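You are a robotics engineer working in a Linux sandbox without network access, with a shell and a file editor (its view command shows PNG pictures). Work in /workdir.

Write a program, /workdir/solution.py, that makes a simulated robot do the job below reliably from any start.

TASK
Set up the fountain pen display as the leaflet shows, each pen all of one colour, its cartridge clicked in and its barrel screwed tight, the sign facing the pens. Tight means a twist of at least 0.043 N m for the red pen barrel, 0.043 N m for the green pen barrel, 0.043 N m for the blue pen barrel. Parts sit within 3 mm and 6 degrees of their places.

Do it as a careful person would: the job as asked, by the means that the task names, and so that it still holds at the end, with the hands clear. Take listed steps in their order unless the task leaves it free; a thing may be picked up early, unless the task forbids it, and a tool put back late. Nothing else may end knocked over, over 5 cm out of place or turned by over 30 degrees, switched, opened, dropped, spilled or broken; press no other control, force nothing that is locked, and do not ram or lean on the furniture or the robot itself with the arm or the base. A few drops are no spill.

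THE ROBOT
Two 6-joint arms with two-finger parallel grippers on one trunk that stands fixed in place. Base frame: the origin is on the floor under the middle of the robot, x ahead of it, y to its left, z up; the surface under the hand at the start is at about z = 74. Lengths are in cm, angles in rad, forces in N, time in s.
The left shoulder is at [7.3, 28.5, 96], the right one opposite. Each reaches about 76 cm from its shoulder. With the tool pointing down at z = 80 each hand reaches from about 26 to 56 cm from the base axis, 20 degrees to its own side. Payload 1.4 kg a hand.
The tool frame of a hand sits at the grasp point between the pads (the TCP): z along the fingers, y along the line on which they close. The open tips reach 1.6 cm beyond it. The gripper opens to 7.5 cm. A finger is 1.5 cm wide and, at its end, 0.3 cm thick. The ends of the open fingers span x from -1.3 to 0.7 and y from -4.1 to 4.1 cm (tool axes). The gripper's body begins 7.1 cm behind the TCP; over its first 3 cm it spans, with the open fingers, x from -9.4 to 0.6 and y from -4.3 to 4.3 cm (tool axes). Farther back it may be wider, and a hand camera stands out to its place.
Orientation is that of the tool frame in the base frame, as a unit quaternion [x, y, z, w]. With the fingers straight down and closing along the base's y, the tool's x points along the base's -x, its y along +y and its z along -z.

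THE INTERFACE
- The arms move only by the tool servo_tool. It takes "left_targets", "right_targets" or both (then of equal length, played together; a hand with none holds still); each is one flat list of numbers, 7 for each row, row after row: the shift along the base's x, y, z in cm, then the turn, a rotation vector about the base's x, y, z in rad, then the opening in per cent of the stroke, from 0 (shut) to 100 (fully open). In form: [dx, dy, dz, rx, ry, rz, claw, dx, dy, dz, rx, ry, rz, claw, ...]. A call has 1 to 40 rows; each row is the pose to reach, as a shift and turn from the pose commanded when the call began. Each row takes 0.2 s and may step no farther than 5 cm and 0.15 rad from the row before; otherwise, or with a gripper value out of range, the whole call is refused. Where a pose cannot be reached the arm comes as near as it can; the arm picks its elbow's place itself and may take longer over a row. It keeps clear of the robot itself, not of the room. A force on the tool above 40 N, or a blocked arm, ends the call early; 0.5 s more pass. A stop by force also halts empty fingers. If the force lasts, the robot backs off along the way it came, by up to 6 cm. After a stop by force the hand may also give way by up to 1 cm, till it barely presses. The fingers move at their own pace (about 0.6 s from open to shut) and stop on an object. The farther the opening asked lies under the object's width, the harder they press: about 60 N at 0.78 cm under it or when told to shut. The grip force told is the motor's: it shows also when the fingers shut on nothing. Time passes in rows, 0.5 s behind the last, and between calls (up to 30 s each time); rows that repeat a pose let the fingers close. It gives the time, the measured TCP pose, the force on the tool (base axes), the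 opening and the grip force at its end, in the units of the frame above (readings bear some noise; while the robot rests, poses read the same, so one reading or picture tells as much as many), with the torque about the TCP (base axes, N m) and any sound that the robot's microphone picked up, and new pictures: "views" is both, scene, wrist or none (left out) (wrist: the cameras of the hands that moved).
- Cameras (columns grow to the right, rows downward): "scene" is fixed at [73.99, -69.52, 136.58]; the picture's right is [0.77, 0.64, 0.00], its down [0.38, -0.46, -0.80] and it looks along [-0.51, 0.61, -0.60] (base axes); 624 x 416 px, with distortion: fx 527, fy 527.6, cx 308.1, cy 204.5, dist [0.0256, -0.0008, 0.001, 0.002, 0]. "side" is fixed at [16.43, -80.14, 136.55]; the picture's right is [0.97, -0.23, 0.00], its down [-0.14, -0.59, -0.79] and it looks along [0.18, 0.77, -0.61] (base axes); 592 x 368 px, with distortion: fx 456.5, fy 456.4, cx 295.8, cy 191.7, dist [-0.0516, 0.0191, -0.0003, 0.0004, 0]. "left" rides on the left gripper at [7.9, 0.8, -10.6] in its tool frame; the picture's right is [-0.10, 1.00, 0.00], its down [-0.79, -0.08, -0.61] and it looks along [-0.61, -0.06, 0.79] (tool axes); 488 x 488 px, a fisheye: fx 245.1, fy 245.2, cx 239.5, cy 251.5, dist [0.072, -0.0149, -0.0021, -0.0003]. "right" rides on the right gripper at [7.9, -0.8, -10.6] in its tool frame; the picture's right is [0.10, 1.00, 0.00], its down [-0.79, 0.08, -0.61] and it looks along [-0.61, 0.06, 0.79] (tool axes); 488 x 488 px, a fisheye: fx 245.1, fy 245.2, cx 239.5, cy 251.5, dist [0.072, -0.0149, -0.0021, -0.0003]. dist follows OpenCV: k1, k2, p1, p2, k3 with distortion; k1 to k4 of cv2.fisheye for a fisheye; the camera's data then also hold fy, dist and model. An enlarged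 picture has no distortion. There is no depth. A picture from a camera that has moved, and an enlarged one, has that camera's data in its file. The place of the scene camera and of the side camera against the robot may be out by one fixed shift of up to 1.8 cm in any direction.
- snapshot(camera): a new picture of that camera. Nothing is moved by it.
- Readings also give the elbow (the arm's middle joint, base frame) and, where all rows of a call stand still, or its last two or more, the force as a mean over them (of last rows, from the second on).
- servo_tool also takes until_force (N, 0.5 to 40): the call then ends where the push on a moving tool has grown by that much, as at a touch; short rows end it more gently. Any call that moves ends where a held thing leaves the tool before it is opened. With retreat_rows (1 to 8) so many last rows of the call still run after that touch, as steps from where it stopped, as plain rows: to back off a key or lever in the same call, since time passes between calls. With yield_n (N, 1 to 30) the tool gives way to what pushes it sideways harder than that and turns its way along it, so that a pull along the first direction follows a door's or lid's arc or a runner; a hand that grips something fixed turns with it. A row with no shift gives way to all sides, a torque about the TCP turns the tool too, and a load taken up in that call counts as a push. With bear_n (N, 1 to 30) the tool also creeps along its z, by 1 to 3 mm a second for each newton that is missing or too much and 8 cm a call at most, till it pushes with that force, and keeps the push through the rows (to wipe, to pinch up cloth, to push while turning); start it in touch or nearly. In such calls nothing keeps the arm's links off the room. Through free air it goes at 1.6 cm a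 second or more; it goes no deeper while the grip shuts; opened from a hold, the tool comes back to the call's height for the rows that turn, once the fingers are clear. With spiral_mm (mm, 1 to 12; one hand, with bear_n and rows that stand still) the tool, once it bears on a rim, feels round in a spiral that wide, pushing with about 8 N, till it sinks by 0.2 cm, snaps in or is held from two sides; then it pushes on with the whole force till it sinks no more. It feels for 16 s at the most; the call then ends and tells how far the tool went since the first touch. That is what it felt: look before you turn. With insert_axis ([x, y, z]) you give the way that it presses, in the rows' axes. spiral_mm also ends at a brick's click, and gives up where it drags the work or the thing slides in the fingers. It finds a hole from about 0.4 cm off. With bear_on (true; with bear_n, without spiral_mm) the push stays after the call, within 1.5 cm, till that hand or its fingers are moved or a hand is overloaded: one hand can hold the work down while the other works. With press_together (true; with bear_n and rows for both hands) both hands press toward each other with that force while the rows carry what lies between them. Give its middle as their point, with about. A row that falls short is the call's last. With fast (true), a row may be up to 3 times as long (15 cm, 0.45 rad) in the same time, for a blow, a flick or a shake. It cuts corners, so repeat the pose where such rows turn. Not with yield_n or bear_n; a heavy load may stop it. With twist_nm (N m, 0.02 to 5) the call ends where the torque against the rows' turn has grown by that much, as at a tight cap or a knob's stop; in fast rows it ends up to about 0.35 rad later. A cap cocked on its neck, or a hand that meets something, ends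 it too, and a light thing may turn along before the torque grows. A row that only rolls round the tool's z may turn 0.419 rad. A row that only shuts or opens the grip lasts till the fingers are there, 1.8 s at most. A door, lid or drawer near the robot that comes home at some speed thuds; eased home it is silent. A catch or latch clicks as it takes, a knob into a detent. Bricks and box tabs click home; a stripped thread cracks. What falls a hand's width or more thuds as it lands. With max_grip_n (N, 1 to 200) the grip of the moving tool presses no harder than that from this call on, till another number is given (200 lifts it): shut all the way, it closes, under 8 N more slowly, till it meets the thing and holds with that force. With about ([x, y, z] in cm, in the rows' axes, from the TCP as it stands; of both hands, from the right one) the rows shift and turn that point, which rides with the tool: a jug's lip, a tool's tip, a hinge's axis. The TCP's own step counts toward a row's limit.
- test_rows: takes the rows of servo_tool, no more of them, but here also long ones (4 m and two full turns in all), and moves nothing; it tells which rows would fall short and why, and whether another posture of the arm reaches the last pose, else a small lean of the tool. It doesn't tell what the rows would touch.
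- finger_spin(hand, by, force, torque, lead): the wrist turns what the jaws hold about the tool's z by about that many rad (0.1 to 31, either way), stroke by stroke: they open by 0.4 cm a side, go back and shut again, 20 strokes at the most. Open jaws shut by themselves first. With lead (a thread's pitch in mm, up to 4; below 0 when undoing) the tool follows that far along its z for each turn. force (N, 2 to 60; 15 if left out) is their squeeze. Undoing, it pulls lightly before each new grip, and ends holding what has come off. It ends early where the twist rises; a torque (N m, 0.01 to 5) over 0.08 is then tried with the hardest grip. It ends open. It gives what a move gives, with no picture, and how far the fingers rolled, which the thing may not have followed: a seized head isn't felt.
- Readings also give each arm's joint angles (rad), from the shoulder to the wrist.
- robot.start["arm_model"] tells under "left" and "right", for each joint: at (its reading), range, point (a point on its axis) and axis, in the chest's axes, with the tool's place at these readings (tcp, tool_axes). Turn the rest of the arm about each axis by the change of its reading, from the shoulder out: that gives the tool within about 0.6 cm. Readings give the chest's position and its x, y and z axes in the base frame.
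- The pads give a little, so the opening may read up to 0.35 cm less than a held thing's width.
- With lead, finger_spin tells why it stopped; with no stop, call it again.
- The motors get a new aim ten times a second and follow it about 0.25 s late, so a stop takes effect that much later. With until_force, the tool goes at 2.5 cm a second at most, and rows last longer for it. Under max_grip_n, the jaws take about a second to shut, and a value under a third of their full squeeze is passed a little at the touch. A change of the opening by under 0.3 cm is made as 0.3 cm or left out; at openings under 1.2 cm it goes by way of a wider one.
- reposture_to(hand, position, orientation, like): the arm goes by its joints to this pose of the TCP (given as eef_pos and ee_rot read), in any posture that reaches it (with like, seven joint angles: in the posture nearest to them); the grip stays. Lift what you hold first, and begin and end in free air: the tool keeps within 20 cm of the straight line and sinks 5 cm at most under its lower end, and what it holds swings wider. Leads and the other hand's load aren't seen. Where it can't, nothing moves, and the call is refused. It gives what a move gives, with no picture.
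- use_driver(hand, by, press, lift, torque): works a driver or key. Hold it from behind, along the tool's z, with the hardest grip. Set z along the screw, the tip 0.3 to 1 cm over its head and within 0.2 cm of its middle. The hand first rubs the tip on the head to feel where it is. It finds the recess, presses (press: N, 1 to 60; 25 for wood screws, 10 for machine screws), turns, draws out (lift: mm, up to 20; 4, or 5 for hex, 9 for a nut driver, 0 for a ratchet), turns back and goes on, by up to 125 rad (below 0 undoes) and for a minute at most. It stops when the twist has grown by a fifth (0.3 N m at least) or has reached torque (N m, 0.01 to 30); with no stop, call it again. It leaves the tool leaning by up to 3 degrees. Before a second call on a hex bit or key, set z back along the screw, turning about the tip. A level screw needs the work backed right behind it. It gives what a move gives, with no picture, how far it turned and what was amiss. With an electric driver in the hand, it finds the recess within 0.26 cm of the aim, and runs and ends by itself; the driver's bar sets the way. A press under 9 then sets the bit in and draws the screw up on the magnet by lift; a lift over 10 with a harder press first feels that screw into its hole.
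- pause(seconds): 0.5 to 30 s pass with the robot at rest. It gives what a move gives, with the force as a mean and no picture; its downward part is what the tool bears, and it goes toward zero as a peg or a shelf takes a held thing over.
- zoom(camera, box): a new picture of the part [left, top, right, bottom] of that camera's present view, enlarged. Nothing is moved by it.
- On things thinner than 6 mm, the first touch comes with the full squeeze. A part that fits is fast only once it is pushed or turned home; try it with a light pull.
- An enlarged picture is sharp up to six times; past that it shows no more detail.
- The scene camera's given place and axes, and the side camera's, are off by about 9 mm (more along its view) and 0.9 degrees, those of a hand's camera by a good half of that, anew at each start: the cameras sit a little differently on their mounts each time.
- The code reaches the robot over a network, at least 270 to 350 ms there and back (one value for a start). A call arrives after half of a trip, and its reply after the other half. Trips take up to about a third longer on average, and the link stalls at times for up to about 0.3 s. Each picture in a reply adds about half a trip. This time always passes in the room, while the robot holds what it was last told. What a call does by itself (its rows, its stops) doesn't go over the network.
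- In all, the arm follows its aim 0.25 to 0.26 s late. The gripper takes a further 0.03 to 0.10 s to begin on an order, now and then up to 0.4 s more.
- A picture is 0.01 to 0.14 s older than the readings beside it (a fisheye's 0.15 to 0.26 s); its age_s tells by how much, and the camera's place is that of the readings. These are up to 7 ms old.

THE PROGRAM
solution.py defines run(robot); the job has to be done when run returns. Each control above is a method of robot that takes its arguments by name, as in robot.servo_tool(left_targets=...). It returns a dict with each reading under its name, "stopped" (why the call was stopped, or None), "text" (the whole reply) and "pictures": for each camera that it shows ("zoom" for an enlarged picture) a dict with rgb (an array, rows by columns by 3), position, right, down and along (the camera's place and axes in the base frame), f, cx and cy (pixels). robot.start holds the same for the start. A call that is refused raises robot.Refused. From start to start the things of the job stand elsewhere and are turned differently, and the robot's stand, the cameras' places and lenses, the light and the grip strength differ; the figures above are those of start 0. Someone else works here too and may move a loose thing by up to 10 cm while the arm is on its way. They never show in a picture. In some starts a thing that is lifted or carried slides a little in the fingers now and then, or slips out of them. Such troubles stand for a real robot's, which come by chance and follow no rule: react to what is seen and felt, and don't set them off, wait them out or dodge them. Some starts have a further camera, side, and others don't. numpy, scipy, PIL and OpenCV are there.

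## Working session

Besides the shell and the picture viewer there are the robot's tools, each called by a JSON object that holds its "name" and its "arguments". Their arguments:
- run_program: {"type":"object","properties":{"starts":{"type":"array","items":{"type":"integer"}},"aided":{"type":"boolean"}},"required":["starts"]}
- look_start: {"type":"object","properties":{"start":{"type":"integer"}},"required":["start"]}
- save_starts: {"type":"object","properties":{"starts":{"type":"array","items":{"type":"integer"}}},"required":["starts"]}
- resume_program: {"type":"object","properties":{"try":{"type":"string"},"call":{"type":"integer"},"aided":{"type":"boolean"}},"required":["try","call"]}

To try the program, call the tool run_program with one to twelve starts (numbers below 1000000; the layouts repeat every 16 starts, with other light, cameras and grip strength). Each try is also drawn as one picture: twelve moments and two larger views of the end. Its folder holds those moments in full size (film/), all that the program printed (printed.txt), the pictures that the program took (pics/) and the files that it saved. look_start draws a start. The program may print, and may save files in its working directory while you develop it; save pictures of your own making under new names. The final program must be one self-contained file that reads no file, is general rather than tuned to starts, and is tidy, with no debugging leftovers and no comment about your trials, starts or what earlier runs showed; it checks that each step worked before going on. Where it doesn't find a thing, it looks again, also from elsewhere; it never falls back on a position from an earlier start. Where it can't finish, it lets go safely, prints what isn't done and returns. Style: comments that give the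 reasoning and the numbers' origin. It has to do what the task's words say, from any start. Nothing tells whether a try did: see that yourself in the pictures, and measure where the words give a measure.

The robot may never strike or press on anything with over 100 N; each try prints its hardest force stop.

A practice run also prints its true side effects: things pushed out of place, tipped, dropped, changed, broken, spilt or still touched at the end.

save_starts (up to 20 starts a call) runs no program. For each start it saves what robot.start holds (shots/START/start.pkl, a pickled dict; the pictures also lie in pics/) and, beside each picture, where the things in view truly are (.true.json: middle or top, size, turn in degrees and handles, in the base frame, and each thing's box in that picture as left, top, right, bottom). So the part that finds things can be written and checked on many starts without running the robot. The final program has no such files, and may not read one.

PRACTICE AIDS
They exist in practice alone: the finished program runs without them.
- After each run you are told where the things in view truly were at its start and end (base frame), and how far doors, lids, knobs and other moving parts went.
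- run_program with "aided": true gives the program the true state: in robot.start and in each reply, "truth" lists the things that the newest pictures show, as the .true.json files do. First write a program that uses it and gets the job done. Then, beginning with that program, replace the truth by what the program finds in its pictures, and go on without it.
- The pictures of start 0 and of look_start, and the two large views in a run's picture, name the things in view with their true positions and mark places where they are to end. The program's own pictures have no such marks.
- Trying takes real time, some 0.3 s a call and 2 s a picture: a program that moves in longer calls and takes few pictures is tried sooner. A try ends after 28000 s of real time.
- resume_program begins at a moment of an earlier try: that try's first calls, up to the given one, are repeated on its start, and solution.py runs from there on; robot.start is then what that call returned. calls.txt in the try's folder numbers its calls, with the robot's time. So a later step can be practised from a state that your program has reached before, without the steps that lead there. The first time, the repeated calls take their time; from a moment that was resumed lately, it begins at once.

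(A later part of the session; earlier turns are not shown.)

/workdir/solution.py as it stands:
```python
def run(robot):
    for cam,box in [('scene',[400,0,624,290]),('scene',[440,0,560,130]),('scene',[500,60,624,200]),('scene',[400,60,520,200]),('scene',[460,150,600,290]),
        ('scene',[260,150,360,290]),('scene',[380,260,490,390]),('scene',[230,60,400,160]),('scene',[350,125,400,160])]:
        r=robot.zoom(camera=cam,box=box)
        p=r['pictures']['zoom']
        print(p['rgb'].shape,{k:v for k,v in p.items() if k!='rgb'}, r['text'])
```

{"name": "run_program", "arguments": {"starts": [11]}}

```text
start 11: the program ran to its end; ended at 5 s after 9 calls; force stops 0; side effects: none; picture: runs/002_start11/film.png
truly, at the start (base frame, cm): wooden pen stand middle [42.3, -8.8, 76.0], turned -105.0 degrees; red nib unit middle [63.2, 4.0, 74.7], turned -133.0 degrees; green nib unit middle [61.8, 20.2, 74.7], turned -68.0 degrees; blue nib unit middle [41.3, 26.5, 74.7], turned 172.0 degrees; header sign middle [54.2, 16.5, 80.6], turned -90.0 degrees; square ink bottle middle [40.2, -32.1, 76.8], turned -153.0 degrees; red ink cartridge middle [48.5, -40.7, 76.9], turned -111.0 degrees; red pen barrel middle [55.9, -37.9, 80.2], turned -111.0 degrees; green ink cartridge middle [52.2, -30.9, 76.9], turned -111.0 degrees; green pen barrel middle [57.8, -33.1, 80.2], turned -111.0 degrees; blue ink cartridge middle [50.3, -35.8, 76.9], turned -111.0 degrees; blue pen barrel middle [54.1, -42.8, 80.2], turned -111.0 degrees; nib holder middle [50.5, 16.5, 75.9], turned -90.0 degrees; barrel holder middle [53.1, -36.9, 75.8], turned -111.0 degrees
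truly, at the end (base frame, cm): wooden pen stand middle [42.3, -8.8, 76.0], turned -105.0 degrees; red nib unit middle [63.2, 4.0, 74.7], turned -133.0 degrees; green nib unit middle [61.8, 20.2, 74.7], turned -68.0 degrees; blue nib unit middle [41.3, 26.5, 74.7], turned 172.0 degrees; header sign middle [54.2, 16.5, 80.6], turned -90.0 degrees; square ink bottle middle [40.2, -32.1, 76.8], turned -153.0 degrees; red ink cartridge middle [48.5, -40.7, 76.9], turned -111.0 degrees; red pen barrel middle [55.9, -37.9, 80.2], turned -111.0 degrees; green ink cartridge middle [52.2, -30.9, 76.9], turned -111.0 degrees; green pen barrel middle [57.8, -33.1, 80.2], turned -111.0 degrees; blue ink cartridge middle [50.3, -35.8, 76.9], turned -111.0 degrees; blue pen barrel middle [54.1, -42.8, 80.2], turned -111.0 degrees; nib holder middle [50.5, 16.5, 75.9], turned -90.0 degrees; barrel holder middle [53.1, -36.9, 75.8], turned -111.0 degrees
ay([ 0.2302,  0.5762, -0.7842]), 'f': 800.4, 'cx': 167.1, 'cy': 291.7, 'age_s': 0.031} 1.43 times; it has an f, cx and cy of its own
(414, 624, 3) {'position': array([ 19.89, -66.12, 160.57]), 'right': array([ 0.9287, -0.3709,  0.    ]), 'down': array([-0.2909, -0.7283, -0.6205]), 'along': array([ 0.2302,  0.5762, -0.7842]), 'f': 1786.8, 'cx': -297.4, 'cy': 650.5, 'age_s': 0.022} 3.20 times; it has an f, cx and cy of its own
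(414, 624, 3) {'position': array([ 19.89, -66.12, 160.57]), 'right': array([ 0.9287, -0.3709,  0.    ]), 'down': array([-0.2909, -0.7283, -0.6205]), 'along': array([ 0.2302,  0.5762, -0.7842]), 'f': 1661.5, 'cx': -324.4, 'cy': 427.3, 'age_s': 0.024} 2.97 times; it has an f, cx and cy of its own
(414, 624, 3) {'position': array([ 19.89, -66.12, 160.57]), 'right': array([ 0.9287, -0.3709,  0.    ]), 'down': array([-0.2909, -0.7283, -0.6205]), 'along': array([ 0.2302,  0.5762, -0.7842]), 'f': 1656.6, 'cx': -136.2, 'cy': 427.1, 'age_s': 0.046} 2.97 times; it has an f, cx and cy of its own
(414, 624, 3) {'position': array([ 19.89, -66.12, 160.57]), 'right': array([ 0.9287, -0.3709,  0.    ]), 'down': array([-0.2909, -0.7283, -0.6205]), 'along': array([ 0.2302,  0.5762, -0.7842]), 'f': 1658.6, 'cx': -322.7, 'cy': 161.2, 'age_s': 0.034} 2.97 times; it has an f, cx and cy of its own
(414, 624, 3) {'position': array([ 19.89, -66.12, 160.57]), 'right': array([ 0.9287, -0.3709,  0.    ]), 'down': array([-0.2909, -0.7283, -0.6205]), 'along': array([ 0.2302,  0.5762, -0.7842]), 'f': 1653.8, 'cx': 306.3, 'cy': 161.2, 'age_s': 0.053} 2.96 times; it has an f, cx and cy of its own
(414, 624, 3) {'position': array([ 19.89, -66.12, 160.57]), 'right': array([ 0.9287, -0.3709,  0.    ]), 'down': array([-0.2909, -0.7283, -0.6205]), 'along': array([ 0.2302,  0.5762, -0.7842]), 'f': 1788.0, 'cx': -92.1, 'cy': -176.6, 'age_s': 0.044} 3.20 times; it has an f, cx and cy of its own
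(414, 624, 3) {'position': array([ 19.89, -66.12, 160.57]), 'right': array([ 0.9287, -0.3709,  0.    ]), 'down': array([-0.2909, -0.7283, -0.6205]), 'along': array([ 0.2302,  0.5762, -0.7842]), 'f': 2051.7, 'cx': 287.0, 'cy': 553.3, 'age_s': 0.033} 3.67 times; it has an f, cx and cy of its own
(414, 624, 3) {'position': array([ 19.89, -66.12, 160.57]), 'right': array([ 0.9287, -0.3709,  0.    ]), 'down': array([-0.2909, -0.7283, -0.6205]), 'along': array([ 0.2302,  0.5762, -0.7842]), 'f': 6611.1, 'cx': -478.8, 'cy': 939.3, 'age_s': 0.024} 11.84 times; it has an f, cx and cy of its own
```

```bash
cd /workdir; ls -R runs/002_start11 | head -50; cat runs/002_start11/calls.txt; python3 -c "
import cv2,glob,numpy as np
fs=sorted(glob.glob('runs/002_start11/pics/*zoom*.png'))
M=np.zeros((414*3,624*3,3),np.uint8)
for k,f in enumerate(fs):
    M[k//3*414:k//3*414+414,k%3*624:k%3*624+624]=cv2.imread(f)
cv2.imwrite('dev/a.png',M)
"
```

```text
runs/002_start11:
calls.txt
film
film.png
pics
printed.txt
solution.py

runs/002_start11/film:
00_0s.png
01_0s.png
02_0s.png
03_0s.png
04_0s.png
05_0s.png
06_5s.png
07_5s.png
08_5s.png
09_5s.png
10_5s.png
11_5s.png

runs/002_start11/pics:
000_left.json
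000_left.png
000_right.json
000_right.png
000_scene.json
000_scene.png
000_side.json
000_side.png
001_zoom.json
001_zoom.png
002_zoom.json
002_zoom.png
003_zoom.json
003_zoom.png
004_zoom.json
004_zoom.png
005_zoom.json
005_zoom.png
006_zoom.json
006_zoom.png
007_zoom.json
007_zoom.png
008_zoom.json
008_zoom.png
009_zoom.json
009_zoom.png
1 0.2 s zoom
2 0.8 s zoom
3 1.3 s zoom
4 1.9 s zoom
5 2.5 s zoom
6 3.0 s zoom
7 3.6 s zoom
8 4.2 s zoom
9 4.8 s zoom
```

View /workdir/dev/a.png

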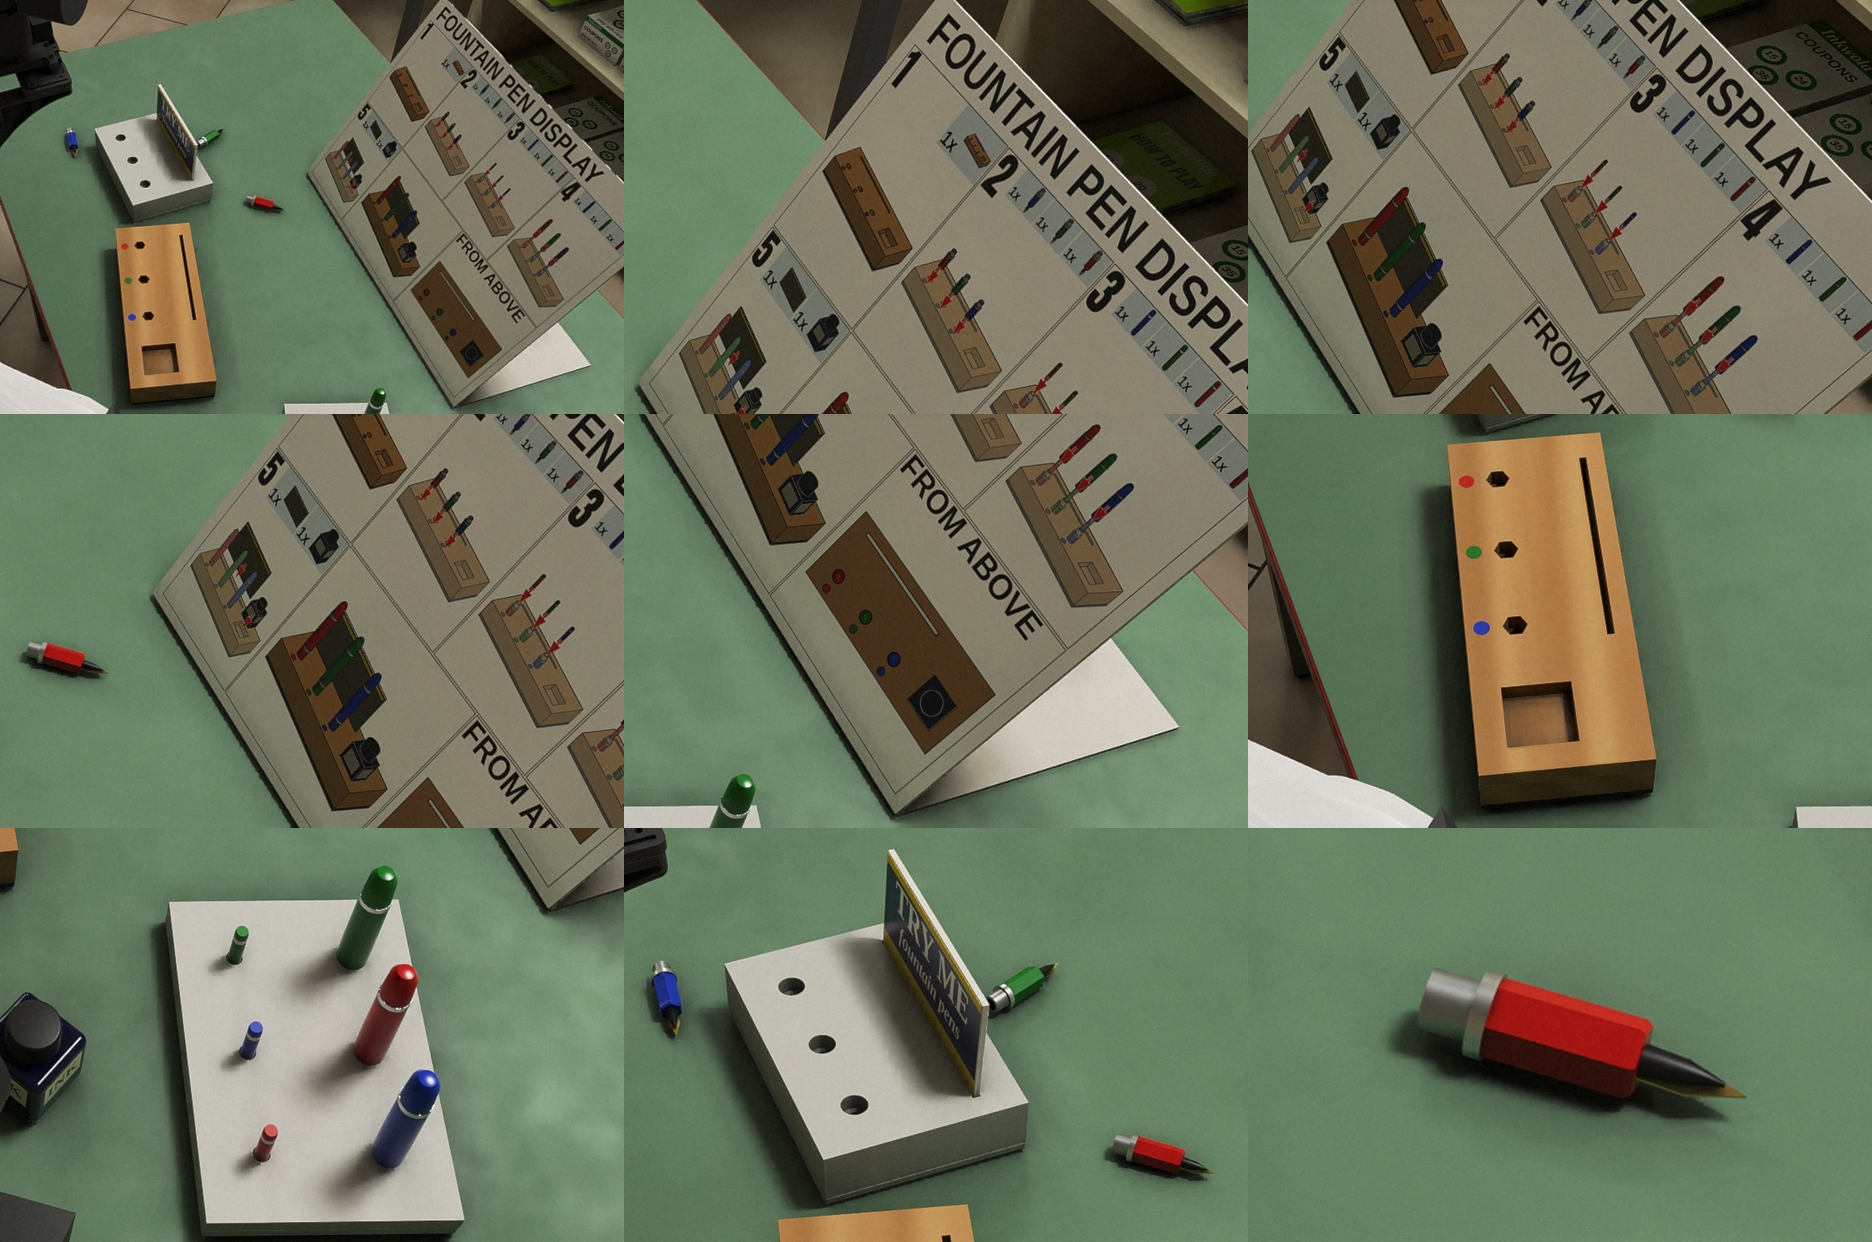

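View /workdir/runs/002_start11/film.png

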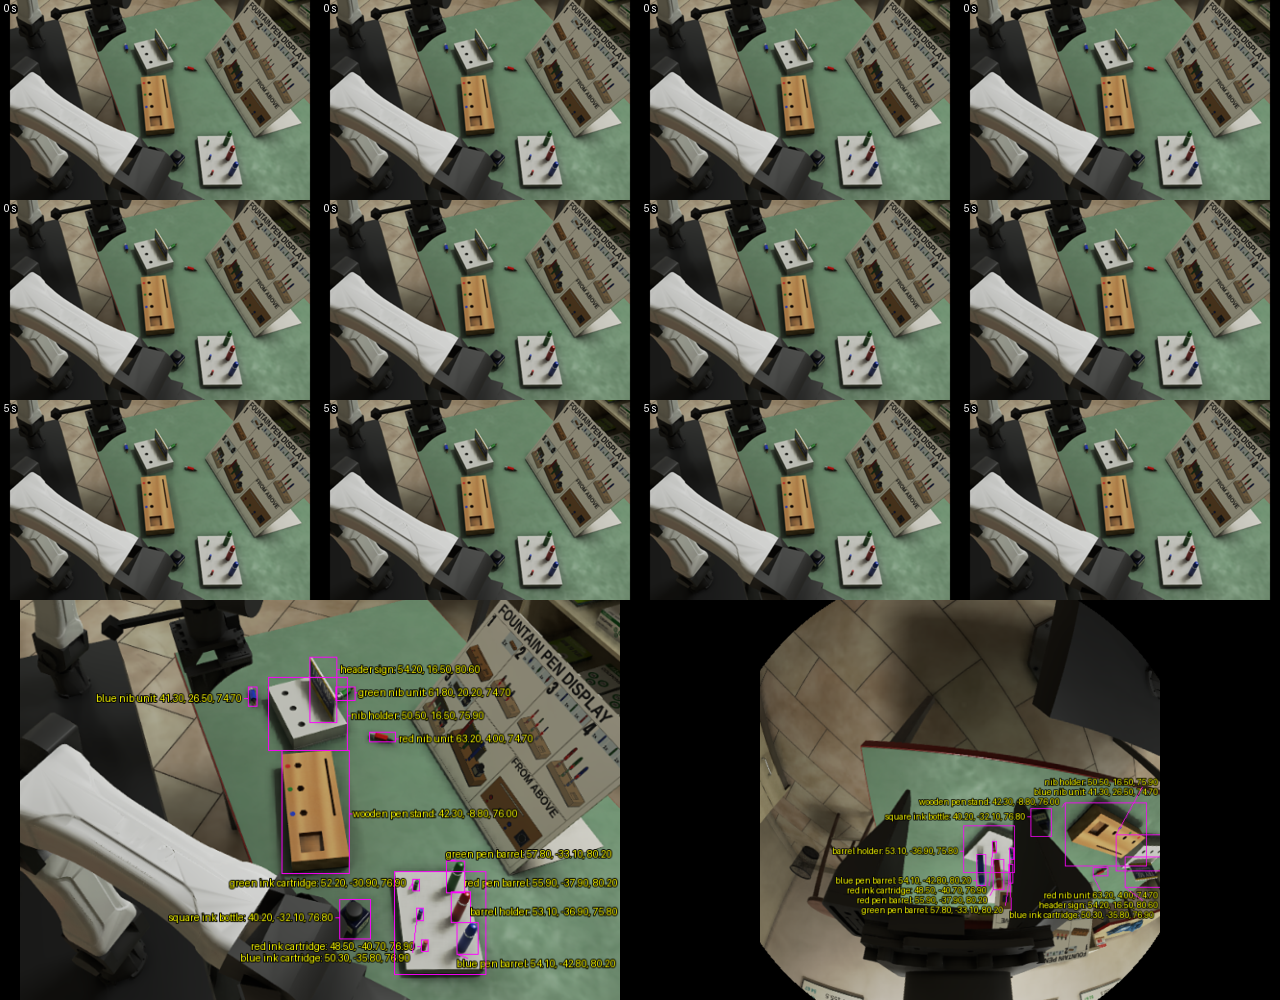

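```bash
cd /workdir; cat > dev/kin.py <<'EOF'
import numpy as np, pickle
from scipy.spatial.transform import Rotation as Rot
def rot(v): return Rot.from_rotvec(v).as_matrix()
class Kin:
    def __init__(s,start,side):
        m=start['arm_model'][side]; j=[0,1,3,4,5,6]
        C=np.array(start['chest axes']).T; c=np.array(start['chest position'])
        s.q0=np.array(m['at'])[j]; s.lim=np.array(m['range'])[j]
        s.pt=np.array(m['point'])[j]@C.T+c; s.ax=np.array(m['axis'])[j]@C.T
        s.ax/=np.linalg.norm(s.ax,axis=1)[:,None]
        s.p0=C@np.array(m['tcp'])+c; s.R0=Rot.from_matrix(C@np.array(m['tool_axes']).T).as_matrix()
    def fk(s,q,full=False):
        R=np.eye(3); t=np.zeros(3); P=[];A=[]
        for i in range(6):
            P.append(R@s.pt[i]+t); A.append(R@s.ax[i])
            Ri=rot(s.ax[i]*(q[i]-s.q0[i])); t=R@(s.pt[i]-Ri@s.pt[i])+t; R=R@Ri
        p=R@s.p0+t; Rt=R@s.R0
        return (p,Rt,np.array(P),np.array(A)) if full else (p,Rt)
    def ik(s,p,R,q=None,it=60):
        q=s.q0.copy() if q is None else q.copy()
        for _ in range(it):
            pp,RR,P,A=s.fk(q,True)
            e=np.r_[p-pp,20*Rot.from_matrix(R@RR.T).as_rotvec()]
            if np.abs(e).max()<1e-3: break
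            J=np.vstack([np.cross(A,pp-P).T,20*A.T])
            d=np.linalg.solve(J.T@J+1*np.eye(6),J.T@e); d*=min(1,0.4/np.abs(d).max())
            q=np.clip(q+d,s.lim[:,0],s.lim[:,1])
        return q,np.abs(e).max()
if __name__=='__main__':
    np.set_printoptions(precision=3,suppress=True,linewidth=150)
    for n in (0,1,5):
      st=pickle.load(open(f'shots/{n}/start.pkl','rb'))
      for side in ('left','right'):
        k=Kin(st,side)
        q=np.array([0,0,np.pi/2,0,np.pi/2,0]); p,R,P,A=k.fk(q,True)
        print(side,p,'\n',R,'\n',np.c_[P,A]) if n==0 else print(side,p)
    D=np.diag([-1.,1,-1])
    k=Kin(st,'right')
    for z in (75,80,85,90,95,100,105):
        print(z,[ (x,round(k.ik(np.array([x,-30,z]),D)[1],1)) for x in range(10,75,4) if k.ik(np.array([x,-30,z]),D)[1]<0.01][::1][0], [x for x in range(10,75,1) if k.ik(np.array([x,-30,z]),D)[1]<0.01][-1])
EOF
python3 dev/kin.py
```

```text
left [ 56.522  29.995 124.004] 
 [[ 0.  0.  1.]
 [-0.  1. -0.]
 [-1. -0.  0.]] 
 [[  5.996  29.999  91.91    0.      0.     -1.   ]
 [  7.999  29.999  96.      0.      1.      0.   ]
 [  7.994  29.997 122.398   0.      1.      0.   ]
 [ 32.493  29.991 128.399   0.      1.     -0.   ]
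 [ 39.886  29.992 132.354  -0.      0.      1.   ]
 [ 43.423  29.994 128.4    -1.      0.     -0.   ]]
right [ 56.507 -30.016 123.992] 
 [[-0.  0.  1.]
 [ 0.  1. -0.]
 [-1.  0. -0.]] 
 [[  5.984 -30.001  91.91    0.      0.      1.   ]
 [  7.988 -29.995  96.      0.      1.      0.   ]
 [  7.986 -30.    122.4     0.      1.     -0.   ]
 [ 32.482 -30.006 128.397   0.      1.      0.   ]
 [ 39.883 -30.009 132.347  -0.     -0.     -1.   ]
 [ 43.413 -30.009 128.392   1.     -0.     -0.   ]]
left [ 56.55   29.978 124.006]
right [ 56.525 -30.015 123.995]
left [ 56.545  29.997 124.01 ]
right [ 56.529 -30.009 124.008]
75 (14, np.float64(0.0)) 55
80 (10, np.float64(0.0)) 54
85 (10, np.float64(0.0)) 53
90 (10, np.float64(0.0)) 51
95 (10, np.float64(0.0)) 47
100 (18, np.float64(0.0)) 41Traceback (most recent call last):
  File "/workdir/dev/kin.py", line 40, in <module>
    print(z,[ (x,round(k.ik(np.array([x,-30,z]),D)[1],1)) for x in range(10,75,4) if k.ik(np.array([x,-30,z]),D)[1]<0.01][::1][0], [x for x in range(10,75,1) if k.ik(np.array([x,-30,z]),D)[1]<0.01][-1])
            ~~~~~~~~~~~~~~~~~~~~~~~~~~~~~~~~~~~~~~~~~~~~~~~~~~~~~~~~~~~~~~~~~~~~~~~~~~~~~~~~~~~~~~~~~~~~~~~~~~~~~~~~~~~~~~~~~~^^^
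IndexError: list index out of range
```

```bash
cd /workdir; cat > dev/base.py <<'EOF'
import numpy as np, pickle, time
from scipy.spatial.transform import Rotation as Rot
np.set_printoptions(precision=2,suppress=True,linewidth=170)
def rot(v): return Rot.from_rotvec(v).as_matrix()
def rv(R): return Rot.from_matrix(R).as_rotvec()
DOWN=np.diag([-1.,1,-1])
def ori(az=0,tilt=0,roll=0):
    az,tilt,roll=np.radians([az,tilt,roll])
    return rot([0,0,az])@rot([0,-tilt,0])@DOWN@rot([0,0,roll])
LOG=[]
class A:
    def __init__(s,robot,side):
        s.r=robot; s.side=side; s.take(robot.start); s.cp=s.p.copy(); s.cR=s.R.copy(); s.open=100
    def take(s,r):
        s.last=r
        s.p=np.array(r[s.side+'_eef_pos']); s.R=Rot.from_quat(r[s.side+'_ee_rot']).as_matrix()
        s.q=np.array(r[s.side+'_joint angles'])[[0,1,3,4,5,6]]; s.f=np.array(r[s.side+'_wrist_force']); s.gap=r[s.side+'_finger_gap']
    def step(s,d,w=(0,0,0),opening=None,hold=0,v=3.,wv=0.12,**kw):
        if opening is not None: s.open=opening
        d=np.array(d,float); w=np.array(w,float)
        n=int(max(1,np.ceil(np.linalg.norm(d)/v),np.ceil(np.linalg.norm(w)/wv)))
        rows=[np.r_[d*min(1,k/n),w*min(1,k/n),s.open] for k in range(1,n+1+hold)]
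        r=s.r.servo_tool(**{s.side+'_targets':[float(x) for x in np.ravel(rows)]},**kw)
        s.cp=s.cp+d; s.cR=rot(w)@s.cR; s.take(r)
        LOG.append(dict(side=s.side,cp=s.cp,cR=s.cR,r={k:v for k,v in r.items() if k!='pictures'}))
        return r
    def cmd(s,p,R,**kw): return s.step(np.array(p)-s.cp,rv(R@s.cR.T),**kw)
    def show(s,t=''):
        print(t,s.side,'p',s.p,'err',s.p-s.cp,'rot',np.degrees(rv(s.R@s.cR.T)),'F',s.f,'gap',s.gap,s.last.get('stopped') or '')
def proj(pic,X):
    X=np.atleast_2d(X)-pic['position']; c=np.c_[X@pic['right'],X@pic['down'],X@pic['along']]
    if pic.get('model')=='fisheye':
        r=np.hypot(c[:,0],c[:,1]); t=np.arctan2(r,c[:,2]); k=pic['dist']
        td=t*(1+k[0]*t**2+k[1]*t**4+k[2]*t**6+k[3]*t**8); u=c[:,:2]*(td/np.maximum(r,1e-9))[:,None]
    else:
        u=c[:,:2]/c[:,2:]
        if 'dist' in pic:
            k=pic['dist']; r2=(u**2).sum(1); x,y=u.T
            u=np.c_[x*(1+k[0]*r2+k[1]*r2**2)+2*k[2]*x*y+k[3]*(r2+2*x*x), y*(1+k[0]*r2+k[1]*r2**2)+k[2]*(r2+2*y*y)+2*k[3]*x*y]
    return u*[pic['f'],pic.get('fy',pic['f'])]+[pic['cx'],pic['cy']]
def zoom(robot,cam,box):
    r=robot.zoom(camera=cam,box=[int(b) for b in box]); p=r['pictures']['zoom']
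    print('zoom',cam,box,p['rgb'].shape,p['f'],p['cx'],p['cy'],p['along'],r['text'])
    return p
EOF
cat > dev/e1.py <<'EOF'
def run(robot):
    import os
    print(os.getcwd(), os.listdir('.'))
    R=A(robot,'right'); L=A(robot,'left')
    L.cmd([30,25,97],ori()); L.show()
    R.cmd([36,-12,92],ori(20)); R.show()
    R.cmd([43,-8,85],ori(25)); R.show()
    r=R.step([0,0,0],hold=2,views='both'); R.show(); print(r['text'])
    zoom(robot,'right',[120,130,360,370]); zoom(robot,'right',[200,210,280,290]); zoom(robot,'right',[0,0,200,200]); zoom(robot,'right',[0,0,488,488])
    for cam in ('scene','side'):
        u=proj(robot.start['pictures'][cam],R.p+[0,0,10])[0]
        zoom(robot,cam,[u[0]-110,max(0,u[1]-90),u[0]+110,u[1]+90])
    for ax in range(3):
        for sg in (1,-1):
            for k in range(8):
                d=np.zeros(3); d[ax]=0.1*sg
                R.step(d); R.show(f'ax{ax} {sg}')
    R.step([0,0,0],opening=0,hold=5); R.show()
    zoom(robot,'right',[120,130,360,370]); zoom(robot,'right',[200,210,280,290])
    R.step([0,0,0],opening=20,hold=5); R.show()
    zoom(robot,'right',[200,210,280,290])
    pickle.dump(LOG,open('log.pkl','wb'))
EOF
cat dev/base.py dev/e1.py > solution.py
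```

```text
(no output)
```

{"name": "run_program", "arguments": {"starts": [0]}}

```text
start 0: the program ran to its end; ended at 67 s after 63 calls; force stops 0; side effects: none; picture: runs/003_start0/film.png
truly, at the start (base frame, cm): wooden pen stand middle [44.3, -6.9, 76.0], turned 69.0 degrees; red nib unit middle [27.9, 26.2, 74.7], turned 131.0 degrees; green nib unit middle [21.9, -2.6, 74.7], turned -111.0 degrees; blue nib unit middle [50.8, 26.6, 74.7], turned -18.0 degrees; header sign middle [43.5, 25.0, 80.6], turned -101.0 degrees; square ink bottle middle [30.3, -7.1, 76.8], turned -156.0 degrees; red ink cartridge middle [29.9, -40.4, 76.9], turned -88.0 degrees; red pen barrel middle [35.7, -35.0, 80.2], turned -88.0 degrees; green ink cartridge middle [29.6, -30.0, 76.9], turned -88.0 degrees; green pen barrel middle [35.6, -29.8, 80.2], turned -88.0 degrees; blue ink cartridge middle [29.7, -35.2, 76.9], turned -88.0 degrees; blue pen barrel middle [35.9, -40.2, 80.2], turned -88.0 degrees; barrel holder middle [32.7, -35.1, 75.8], turned -88.0 degrees; nib holder middle [39.9, 25.7, 75.9], turned -101.0 degrees; fountain pen leaflet middle [68.9, -10.6, 87.3], turned -87.0 degrees
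truly, at the end (base frame, cm): wooden pen stand middle [44.3, -6.9, 76.0], turned 69.0 degrees; red nib unit middle [27.9, 26.2, 74.7], turned 131.0 degrees; green nib unit middle [21.9, -2.6, 74.7], turned -111.0 degrees; blue nib unit middle [50.8, 26.6, 74.7], turned -18.0 degrees; header sign middle [43.5, 25.0, 80.6], turned -101.0 degrees; square ink bottle middle [30.3, -7.1, 76.8], turned -156.0 degrees; red ink cartridge middle [29.9, -40.4, 76.9], turned -88.0 degrees; red pen barrel middle [35.7, -35.0, 80.2], turned -88.0 degrees; green ink cartridge middle [29.6, -30.0, 76.9], turned -88.0 degrees; green pen barrel middle [35.6, -29.8, 80.2], turned -88.0 degrees; blue ink cartridge middle [29.7, -35.2, 76.9], turned -88.0 degrees; blue pen barrel middle [35.9, -40.2, 80.2], turned -88.0 degrees; nib holder middle [39.9, 25.7, 75.9], turned -101.0 degrees; fountain pen leaflet middle [68.9, -10.6, 87.3], turned -87.0 degrees; barrel holder middle [32.7, -35.1, 75.8], turned -88.0 degrees
1.9 0.2] gap 7.49 
ax1 -1 right p [42.87 -7.89 84.59] err [-0.13  0.11 -0.41] rot [-0.12  0.56 -0.04] F [ 3.2  1.6 -1.4] gap 7.49 
ax2 1 right p [42.84 -7.91 84.59] err [-0.16  0.09 -0.51] rot [-0.15  0.67 -0.04] F [ 1.9  0.9 -0.8] gap 7.49 
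ax2 1 right p [42.83 -7.92 84.63] err [-0.17  0.08 -0.57] rot [-0.15  0.67 -0.04] F [ 1.5  1.3 -0.8] gap 7.49 
ax2 1 right p [42.84 -7.92 84.62] err [-0.16  0.08 -0.68] rot [-0.15  0.67 -0.04] F [1.5 0.9 0. ] gap 7.49 
ax2 1 right p [42.83 -7.93 84.64] err [-0.17  0.07 -0.76] rot [-0.26  0.65 -0.04] F [ 1.6  0.4 -0.5] gap 7.49 
ax2 1 right p [42.82 -7.94 84.68] err [-0.18  0.06 -0.82] rot [-0.26  0.65 -0.04] F [ 1.   0.9 -0.5] gap 7.49 
ax2 1 right p [42.79 -7.97 84.74] err [-0.21  0.03 -0.86] rot [-0.29  0.76 -0.04] F [ 0.3 -0.1 -0.8] gap 7.49 
ax2 1 right p [42.67 -7.98 84.84] err [-0.33  0.02 -0.86] rot [-0.45  0.96  0.07] F [-2.1 -1.6 -0.5] gap 7.49 
ax2 1 right p [42.72 -7.99 84.95] err [-0.28  0.01 -0.85] rot [-0.45  0.96 -0.04] F [-0.7 -1.  -0.8] gap 7.49 
ax2 -1 right p [42.72 -7.99 84.96] err [-0.28  0.01 -0.74] rot [-0.42  0.85 -0.04] F [-0.2  0.3 -0.6] gap 7.49 
ax2 -1 right p [42.77 -7.99 84.96] err [-0.23  0.01 -0.64] rot [-0.42  0.85 -0.04] F [ 0.5  0.2 -0.8] gap 7.49 
ax2 -1 right p [42.77 -7.98 84.96] err [-0.23  0.02 -0.54] rot [-0.42  0.85 -0.04] F [ 0.5  0.3 -0.8] gap 7.49 
ax2 -1 right p [42.75 -7.99 84.93] err [-0.25  0.01 -0.47] rot [-0.29  0.76 -0.15] F [ 1.   0.8 -0.5] gap 7.49 
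ax2 -1 right p [42.77 -7.98 84.93] err [-0.23  0.02 -0.37] rot [-0.29  0.76 -0.15] F [1.6 0.4 0.3] gap 7.49 
ax2 -1 right p [42.87 -7.96 84.86] err [-0.13  0.04 -0.34] rot [-0.12  0.56 -0.04] F [3.2 2.6 0.2] gap 7.49 
ax2 -1 right p [42.85 -7.97 84.84] err [-0.15  0.03 -0.26] rot [-0.12  0.56 -0.04] F [1.2 1.3 0.7] gap 7.49 
ax2 -1 right p [42.9  -7.93 84.78] err [-0.1   0.07 -0.22] rot [-0.1   0.45 -0.04] F [0.7 0.2 0.1] gap 7.49 
 right p [42.82 -8.01 84.63] err [-0.18 -0.01 -0.37] rot [-0.26  0.65 -0.04] F [ 0.1  0.5 -0.2] gap 0.0 
zoom right [120, 130, 360, 370] (488, 488, 3) 432.5 242.6 247.3 [ 0.52  0.31 -0.8 ] 1.76 times; it has an f, cx and cy of its own
zoom right [200, 210, 280, 290] (488, 488, 3) 1473.0 240.4 253.1 [ 0.52  0.31 -0.8 ] 6.01 times; it has an f, cx and cy of its own
 right p [42.83 -8.01 84.64] err [-0.17 -0.01 -0.36] rot [-0.26  0.65 -0.04] F [0.8 1.1 0. ] gap 1.49 
zoom right [200, 210, 280, 290] (488, 488, 3) 1473.0 240.4 253.1 [ 0.52  0.31 -0.8 ] 6.01 times; it has an f, cx and cy of its own
```

```bash
cd /workdir; ls runs/003*/ runs/003*/pics; cat runs/003*/printed.txt
```

```text
runs/003_start0/:
calls.txt
film
film.png
log.pkl
pics
printed.txt
solution.py

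runs/003_start0/pics:
000_left.json
000_left.png
000_right.json
000_right.png
000_scene.json
000_scene.png
000_side.json
000_side.png
005_right.json
005_right.png
005_scene.json
005_scene.png
006_zoom.json
006_zoom.png
007_zoom.json
007_zoom.png
008_zoom.json
008_zoom.png
009_zoom.json
009_zoom.png
010_zoom.json
010_zoom.png
011_zoom.json
011_zoom.png
071_zoom.json
071_zoom.png
072_zoom.json
072_zoom.png
075_zoom.json
075_zoom.png
/workdir/runs/003_start0 ['.link', 'solution.py', 'printed.txt', 'pics']
 left p [30.13 25.04 96.97] err [ 0.13  0.04 -0.03] rot [0.8  0.34 0.  ] F [ 0.8 -0.8  0. ] gap 7.49 
 right p [ 35.67 -12.29  92.22] err [-0.33 -0.29  0.22] rot [ 0.23  0.04 -0.66] F [-2.4 -1.4  0.2] gap 7.49 
 right p [43.04 -8.05 85.28] err [ 0.04 -0.05  0.28] rot [ 0.6  -0.57 -0.51] F [-2.9 -2.3 -0.2] gap 7.49 
 right p [43.04 -8.05 85.28] err [ 0.04 -0.05  0.28] rot [ 0.6  -0.57 -0.51] F [-2.8 -1.9 -0.2] gap 7.49 
time_s: 7.2
left_eef_pos: [30.1, 25.07, 96.97]
left_ee_rot: [-0.001, 1.0, 0.006, -0.003]
left_wrist_force: [1.5, -0.7, 0.8]
left_mean force: [1.33, -0.57, 0.71]
left_torque: [0.05, 0.0, 0.01]
left_finger_gap: 7.49
left_grasp_force: 0.1
left_joint angles: [0.176, 0.075, 0.0, 1.791, 1.286, 1.581, 0.18]
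left_elbow: [9.89, 29.31, 122.3]
right_eef_pos: [43.04, -8.05, 85.28]
right_ee_rot: [-0.212, 0.977, 0.004, 0.006]
right_wrist_force: [-2.8, -1.9, -0.2]
right_mean force: [-2.57, -1.76, -0.13]
right_torque: [0.01, -0.03, -0.02]
right_finger_gap: 7.49
right_grasp_force: 0.1
right_joint angles: [0.524, 0.867, 0.0, 1.091, 1.169, 1.567, 0.096]
right_elbow: [25.18, -18.9, 113.11]
right joints allow a turn about the tool's z of: [1.92, -2.094]
chest position: [-0.01, 0.0, 96.0]
chest axes: [[1.0, 0.0, 0.0], [0.0, 1.0, 0.0], [0.0, 0.0, 1.0]]
zoom right [120, 130, 360, 370] (488, 488, 3) 432.5 242.6 247.3 [ 0.54  0.32 -0.78] 1.76 times; it has an f, cx and cy of its own
zoom right [200, 210, 280, 290] (488, 488, 3) 1473.0 240.4 253.1 [ 0.54  0.32 -0.78] 6.01 times; it has an f, cx and cy of its own
zoom right [0, 0, 200, 200] (488, 488, 3) 246.5 528.3 528.3 [ 0.54  0.32 -0.78] 1.01 times; it has an f, cx and cy of its own
zoom right [0, 0, 488, 488] (488, 488, 3) 113.8 243.8 243.8 [ 0.54  0.32 -0.78] 0.46 times; it has an f, cx and cy of its own
zoom scene [np.float64(303.68591367202475), np.float64(67.47007505337035), np.float64(523.6859136720248), np.float64(247.47007505337035)] (414, 624, 3) 1214.3 72.0 316.0 [-0.51  0.61 -0.6 ] 2.30 times; it has an f, cx and cy of its own
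zoom side [np.float64(234.44470259459428), np.float64(29.890272726279917), np.float64(454.4447025945943), np.float64(209.89027272627993)] (373, 592, 3) 936.0 195.8 337.3 [ 0.18  0.77 -0.61] 2.05 times; it has an f, cx and cy of its own
ax0 1 right p [43.09 -8.06 85.25] err [-0.01 -0.06  0.25] rot [ 0.57 -0.46 -0.4 ] F [-2.1 -0.9 -0.2] gap 7.49 
ax0 1 right p [43.22 -7.99 85.23] err [0.02 0.01 0.23] rot [ 0.57 -0.46 -0.29] F [-2.5 -1.4 -0.1] gap 7.49 
ax0 1 right p [43.32 -8.04 85.27] err [ 0.02 -0.04  0.27] rot [ 0.57 -0.46 -0.4 ] F [-3.8 -2.1  0.4] gap 7.49 
ax0 1 right p [43.34 -7.93 85.28] err [-0.06  0.07  0.28] rot [ 0.55 -0.35 -0.29] F [-3.6 -2.3 -0.2] gap 7.49 
ax0 1 right p [43.51 -7.94 85.27] err [0.01 0.06 0.27] rot [ 0.57 -0.46 -0.29] F [-2.9 -1.1 -0.8] gap 7.49 
ax0 1 right p [43.58 -7.94 85.28] err [-0.02  0.06  0.28] rot [ 0.57 -0.46 -0.18] F [-2.1 -1.3 -0.2] gap 7.49 
ax0 1 right p [43.63 -7.92 85.27] err [-0.07  0.08  0.27] rot [ 0.57 -0.46 -0.18] F [-2.1 -0.5  0.2] gap 7.49 
ax0 1 right p [43.77 -7.9  85.25] err [-0.03  0.1   0.25] rot [ 0.57 -0.46 -0.18] F [-3.5 -1.5 -0.8] gap 7.49 
ax0 -1 right p [43.77 -7.85 85.26] err [0.07 0.15 0.26] rot [ 0.57 -0.46 -0.04] F [-1.7 -0.6 -0.2] gap 7.49 
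ax0 -1 right p [43.81 -7.84 85.28] err [0.21 0.16 0.28] rot [ 0.57 -0.46 -0.04] F [0.6 0.2 0.9] gap 7.49 
ax0 -1 right p [43.76 -7.87 85.23] err [0.26 0.13 0.23] rot [ 0.57 -0.46 -0.04] F [2.  0.7 1.2] gap 7.49 
ax0 -1 right p [43.46 -7.94 85.01] err [0.06 0.06 0.01] rot [ 0.2   0.16 -0.04] F [1.3 1.1 0.1] gap 7.49 
ax0 -1 right p [43.36 -7.98 84.85] err [ 0.06  0.02 -0.15] rot [ 0.04  0.36 -0.04] F [2.  0.5 0. ] gap 7.49 
ax0 -1 right p [43.11 -8.08 84.55] err [-0.09 -0.08 -0.45] rot [-0.15  0.67 -0.04] F [2.1 1.3 0.7] gap 7.49 
ax0 -1 right p [43.06 -8.11 84.5 ] err [-0.04 -0.11 -0.5 ] rot [-0.29  0.76 -0.04] F [ 2.7  2.  -0.3] gap 7.49 
ax0 -1 right p [42.94 -8.18 84.48] err [-0.06 -0.18 -0.52] rot [-0.29  0.76 -0.04] F [1.8 1.3 1. ] gap 7.49 
ax1 1 right p [42.84 -8.11 84.47] err [-0.16 -0.21 -0.53] rot [-0.31  0.87  0.07] F [-0.3  0.1 -0.6] gap 7.49 
ax1 1 right p [42.85 -8.11 84.48] err [-0.15 -0.31 -0.52] rot [-0.31  0.87  0.07] F [0.6 0.4 0. ] gap 7.49 
ax1 1 right p [42.83 -8.04 84.49] err [-0.17 -0.34 -0.51] rot [-0.31  0.87  0.18] F [ 0.7  0.3 -0.5] gap 7.49 
ax1 1 right p [42.78 -7.97 84.49] err [-0.22 -0.37 -0.51] rot [-0.31  0.87  0.18] F [-0.6 -0.7  0.4] gap 7.49 
ax1 1 right p [42.88 -7.82 84.63] err [-0.12 -0.32 -0.37] rot [-0.01  0.58  0.18] F [ 0.  -0.6 -0.5] gap 7.49 
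ax1 1 right p [42.9  -7.75 84.68] err [-0.1  -0.35 -0.32] rot [0.01 0.47 0.18] F [-1.2 -0.5  1.1] gap 7.49 
ax1 1 right p [42.91 -7.57 84.76] err [-0.09 -0.27 -0.24] rot [0.06 0.25 0.18] F [-0.8 -1.3 -0.4] gap 7.49 
ax1 1 right p [43.05 -7.44 84.95] err [ 0.05 -0.24 -0.05] rot [ 0.25 -0.06  0.18] F [-1.4 -1.1  0.3] gap 7.49 
ax1 -1 right p [43.1  -7.44 84.97] err [ 0.1  -0.14 -0.03] rot [ 0.27 -0.17  0.18] F [-0.1 -0.3 -0.5] gap 7.49 
ax1 -1 right p [43.08 -7.45 84.96] err [ 0.08 -0.05 -0.04] rot [ 0.25 -0.06  0.18] F [-1.9 -0.1  0. ] gap 7.49 
ax1 -1 right p [43.16 -7.49 84.94] err [ 0.16  0.01 -0.06] rot [ 0.25 -0.06  0.07] F [1.  0.2 0.3] gap 7.49 
ax1 -1 right p [43.09 -7.57 84.9 ] err [ 0.09  0.03 -0.1 ] rot [0.22 0.05 0.07] F [ 1.2  0.6 -0.8] gap 7.49 
ax1 -1 right p [43.1  -7.63 84.89] err [ 0.1   0.07 -0.11] rot [0.22 0.05 0.07] F [1.6 1.2 0.2] gap 7.49 
ax1 -1 right p [42.91 -7.78 84.69] err [-0.09  0.02 -0.31] rot [ 0.01  0.47 -0.04] F [1.9 0.7 0.1] gap 7.49 
ax1 -1 right p [42.89 -7.86 84.62] err [-0.11  0.04 -0.38] rot [-0.12  0.56 -0.04] F [3.9 1.9 0.2] gap 7.49 
ax1 -1 right p [42.87 -7.89 84.59] err [-0.13  0.11 -0.41] rot [-0.12  0.56 -0.04] F [ 3.2  1.6 -1.4] gap 7.49 
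ax2 1 right p [42.84 -7.91 84.59] err [-0.16  0.09 -0.51] rot [-0.15  0.67 -0.04] F [ 1.9  0.9 -0.8] gap 7.49 
ax2 1 right p [42.83 -7.92 84.63] err [-0.17  0.08 -0.57] rot [-0.15  0.67 -0.04] F [ 1.5  1.3 -0.8] gap 7.49 
ax2 1 right p [42.84 -7.92 84.62] err [-0.16  0.08 -0.68] rot [-0.15  0.67 -0.04] F [1.5 0.9 0. ] gap 7.49 
ax2 1 right p [42.83 -7.93 84.64] err [-0.17  0.07 -0.76] rot [-0.26  0.65 -0.04] F [ 1.6  0.4 -0.5] gap 7.49 
ax2 1 right p [42.82 -7.94 84.68] err [-0.18  0.06 -0.82] rot [-0.26  0.65 -0.04] F [ 1.   0.9 -0.5] gap 7.49 
ax2 1 right p [42.79 -7.97 84.74] err [-0.21  0.03 -0.86] rot [-0.29  0.76 -0.04] F [ 0.3 -0.1 -0.8] gap 7.49 
ax2 1 right p [42.67 -7.98 84.84] err [-0.33  0.02 -0.86] rot [-0.45  0.96  0.07] F [-2.1 -1.6 -0.5] gap 7.49 
ax2 1 right p [42.72 -7.99 84.95] err [-0.28  0.01 -0.85] rot [-0.45  0.96 -0.04] F [-0.7 -1.  -0.8] gap 7.49 
ax2 -1 right p [42.72 -7.99 84.96] err [-0.28  0.01 -0.74] rot [-0.42  0.85 -0.04] F [-0.2  0.3 -0.6] gap 7.49 
ax2 -1 right p [42.77 -7.99 84.96] err [-0.23  0.01 -0.64] rot [-0.42  0.85 -0.04] F [ 0.5  0.2 -0.8] gap 7.49 
ax2 -1 right p [42.77 -7.98 84.96] err [-0.23  0.02 -0.54] rot [-0.42  0.85 -0.04] F [ 0.5  0.3 -0.8] gap 7.49 
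ax2 -1 right p [42.75 -7.99 84.93] err [-0.25  0.01 -0.47] rot [-0.29  0.76 -0.15] F [ 1.   0.8 -0.5] gap 7.49 
ax2 -1 right p [42.77 -7.98 84.93] err [-0.23  0.02 -0.37] rot [-0.29  0.76 -0.15] F [1.6 0.4 0.3] gap 7.49 
ax2 -1 right p [42.87 -7.96 84.86] err [-0.13  0.04 -0.34] rot [-0.12  0.56 -0.04] F [3.2 2.6 0.2] gap 7.49 
ax2 -1 right p [42.85 -7.97 84.84] err [-0.15  0.03 -0.26] rot [-0.12  0.56 -0.04] F [1.2 1.3 0.7] gap 7.49 
ax2 -1 right p [42.9  -7.93 84.78] err [-0.1   0.07 -0.22] rot [-0.1   0.45 -0.04] F [0.7 0.2 0.1] gap 7.49 
 right p [42.82 -8.01 84.63] err [-0.18 -0.01 -0.37] rot [-0.26  0.65 -0.04] F [ 0.1  0.5 -0.2] gap 0.0 
zoom right [120, 130, 360, 370] (488, 488, 3) 432.5 242.6 247.3 [ 0.52  0.31 -0.8 ] 1.76 times; it has an f, cx and cy of its own
zoom right [200, 210, 280, 290] (488, 488, 3) 1473.0 240.4 253.1 [ 0.52  0.31 -0.8 ] 6.01 times; it has an f, cx and cy of its own
 right p [42.83 -8.01 84.64] err [-0.17 -0.01 -0.36] rot [-0.26  0.65 -0.04] F [0.8 1.1 0. ] gap 1.49 
zoom right [200, 210, 280, 290] (488, 488, 3) 1473.0 240.4 253.1 [ 0.52  0.31 -0.8 ] 6.01 times; it has an f, cx and cy of its own
```

```bash
cd /workdir; cat > dev/mont.py <<'EOF'
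import sys,cv2,numpy as np
out=sys.argv[1]; cols=int(sys.argv[2]); fs=sys.argv[3:]
sc=1.0
if fs[0].startswith('x'): sc=float(fs[0][1:]); fs=fs[1:]
ims=[cv2.imread(f) for f in fs]
if sc!=1: ims=[cv2.resize(i,None,fx=sc,fy=sc,interpolation=cv2.INTER_AREA if sc<1 else cv2.INTER_CUBIC) for i in ims]
h=max(i.shape[0] for i in ims); w=max(i.shape[1] for i in ims)
rows=(len(ims)+cols-1)//cols
M=np.zeros((rows*h,cols*w,3),np.uint8)
for k,(i,f) in enumerate(zip(ims,fs)):
    cv2.putText(i,f.split('/')[-1][:-4],(3,12),0,0.45,(0,255,255),1)
    M[k//cols*h:k//cols*h+i.shape[0],k%cols*w:k%cols*w+i.shape[1]]=i
cv2.imwrite(out,M)
EOF
P=runs/003_start0/pics; python3 dev/mont.py dev/a.png 3 $P/005_right.png $P/006_zoom.png $P/007_zoom.png $P/010_zoom.png $P/011_zoom.png $P/071_zoom.png $P/072_zoom.png $P/075_zoom.png $P/008_zoom.png
```

```text
(no output)
```

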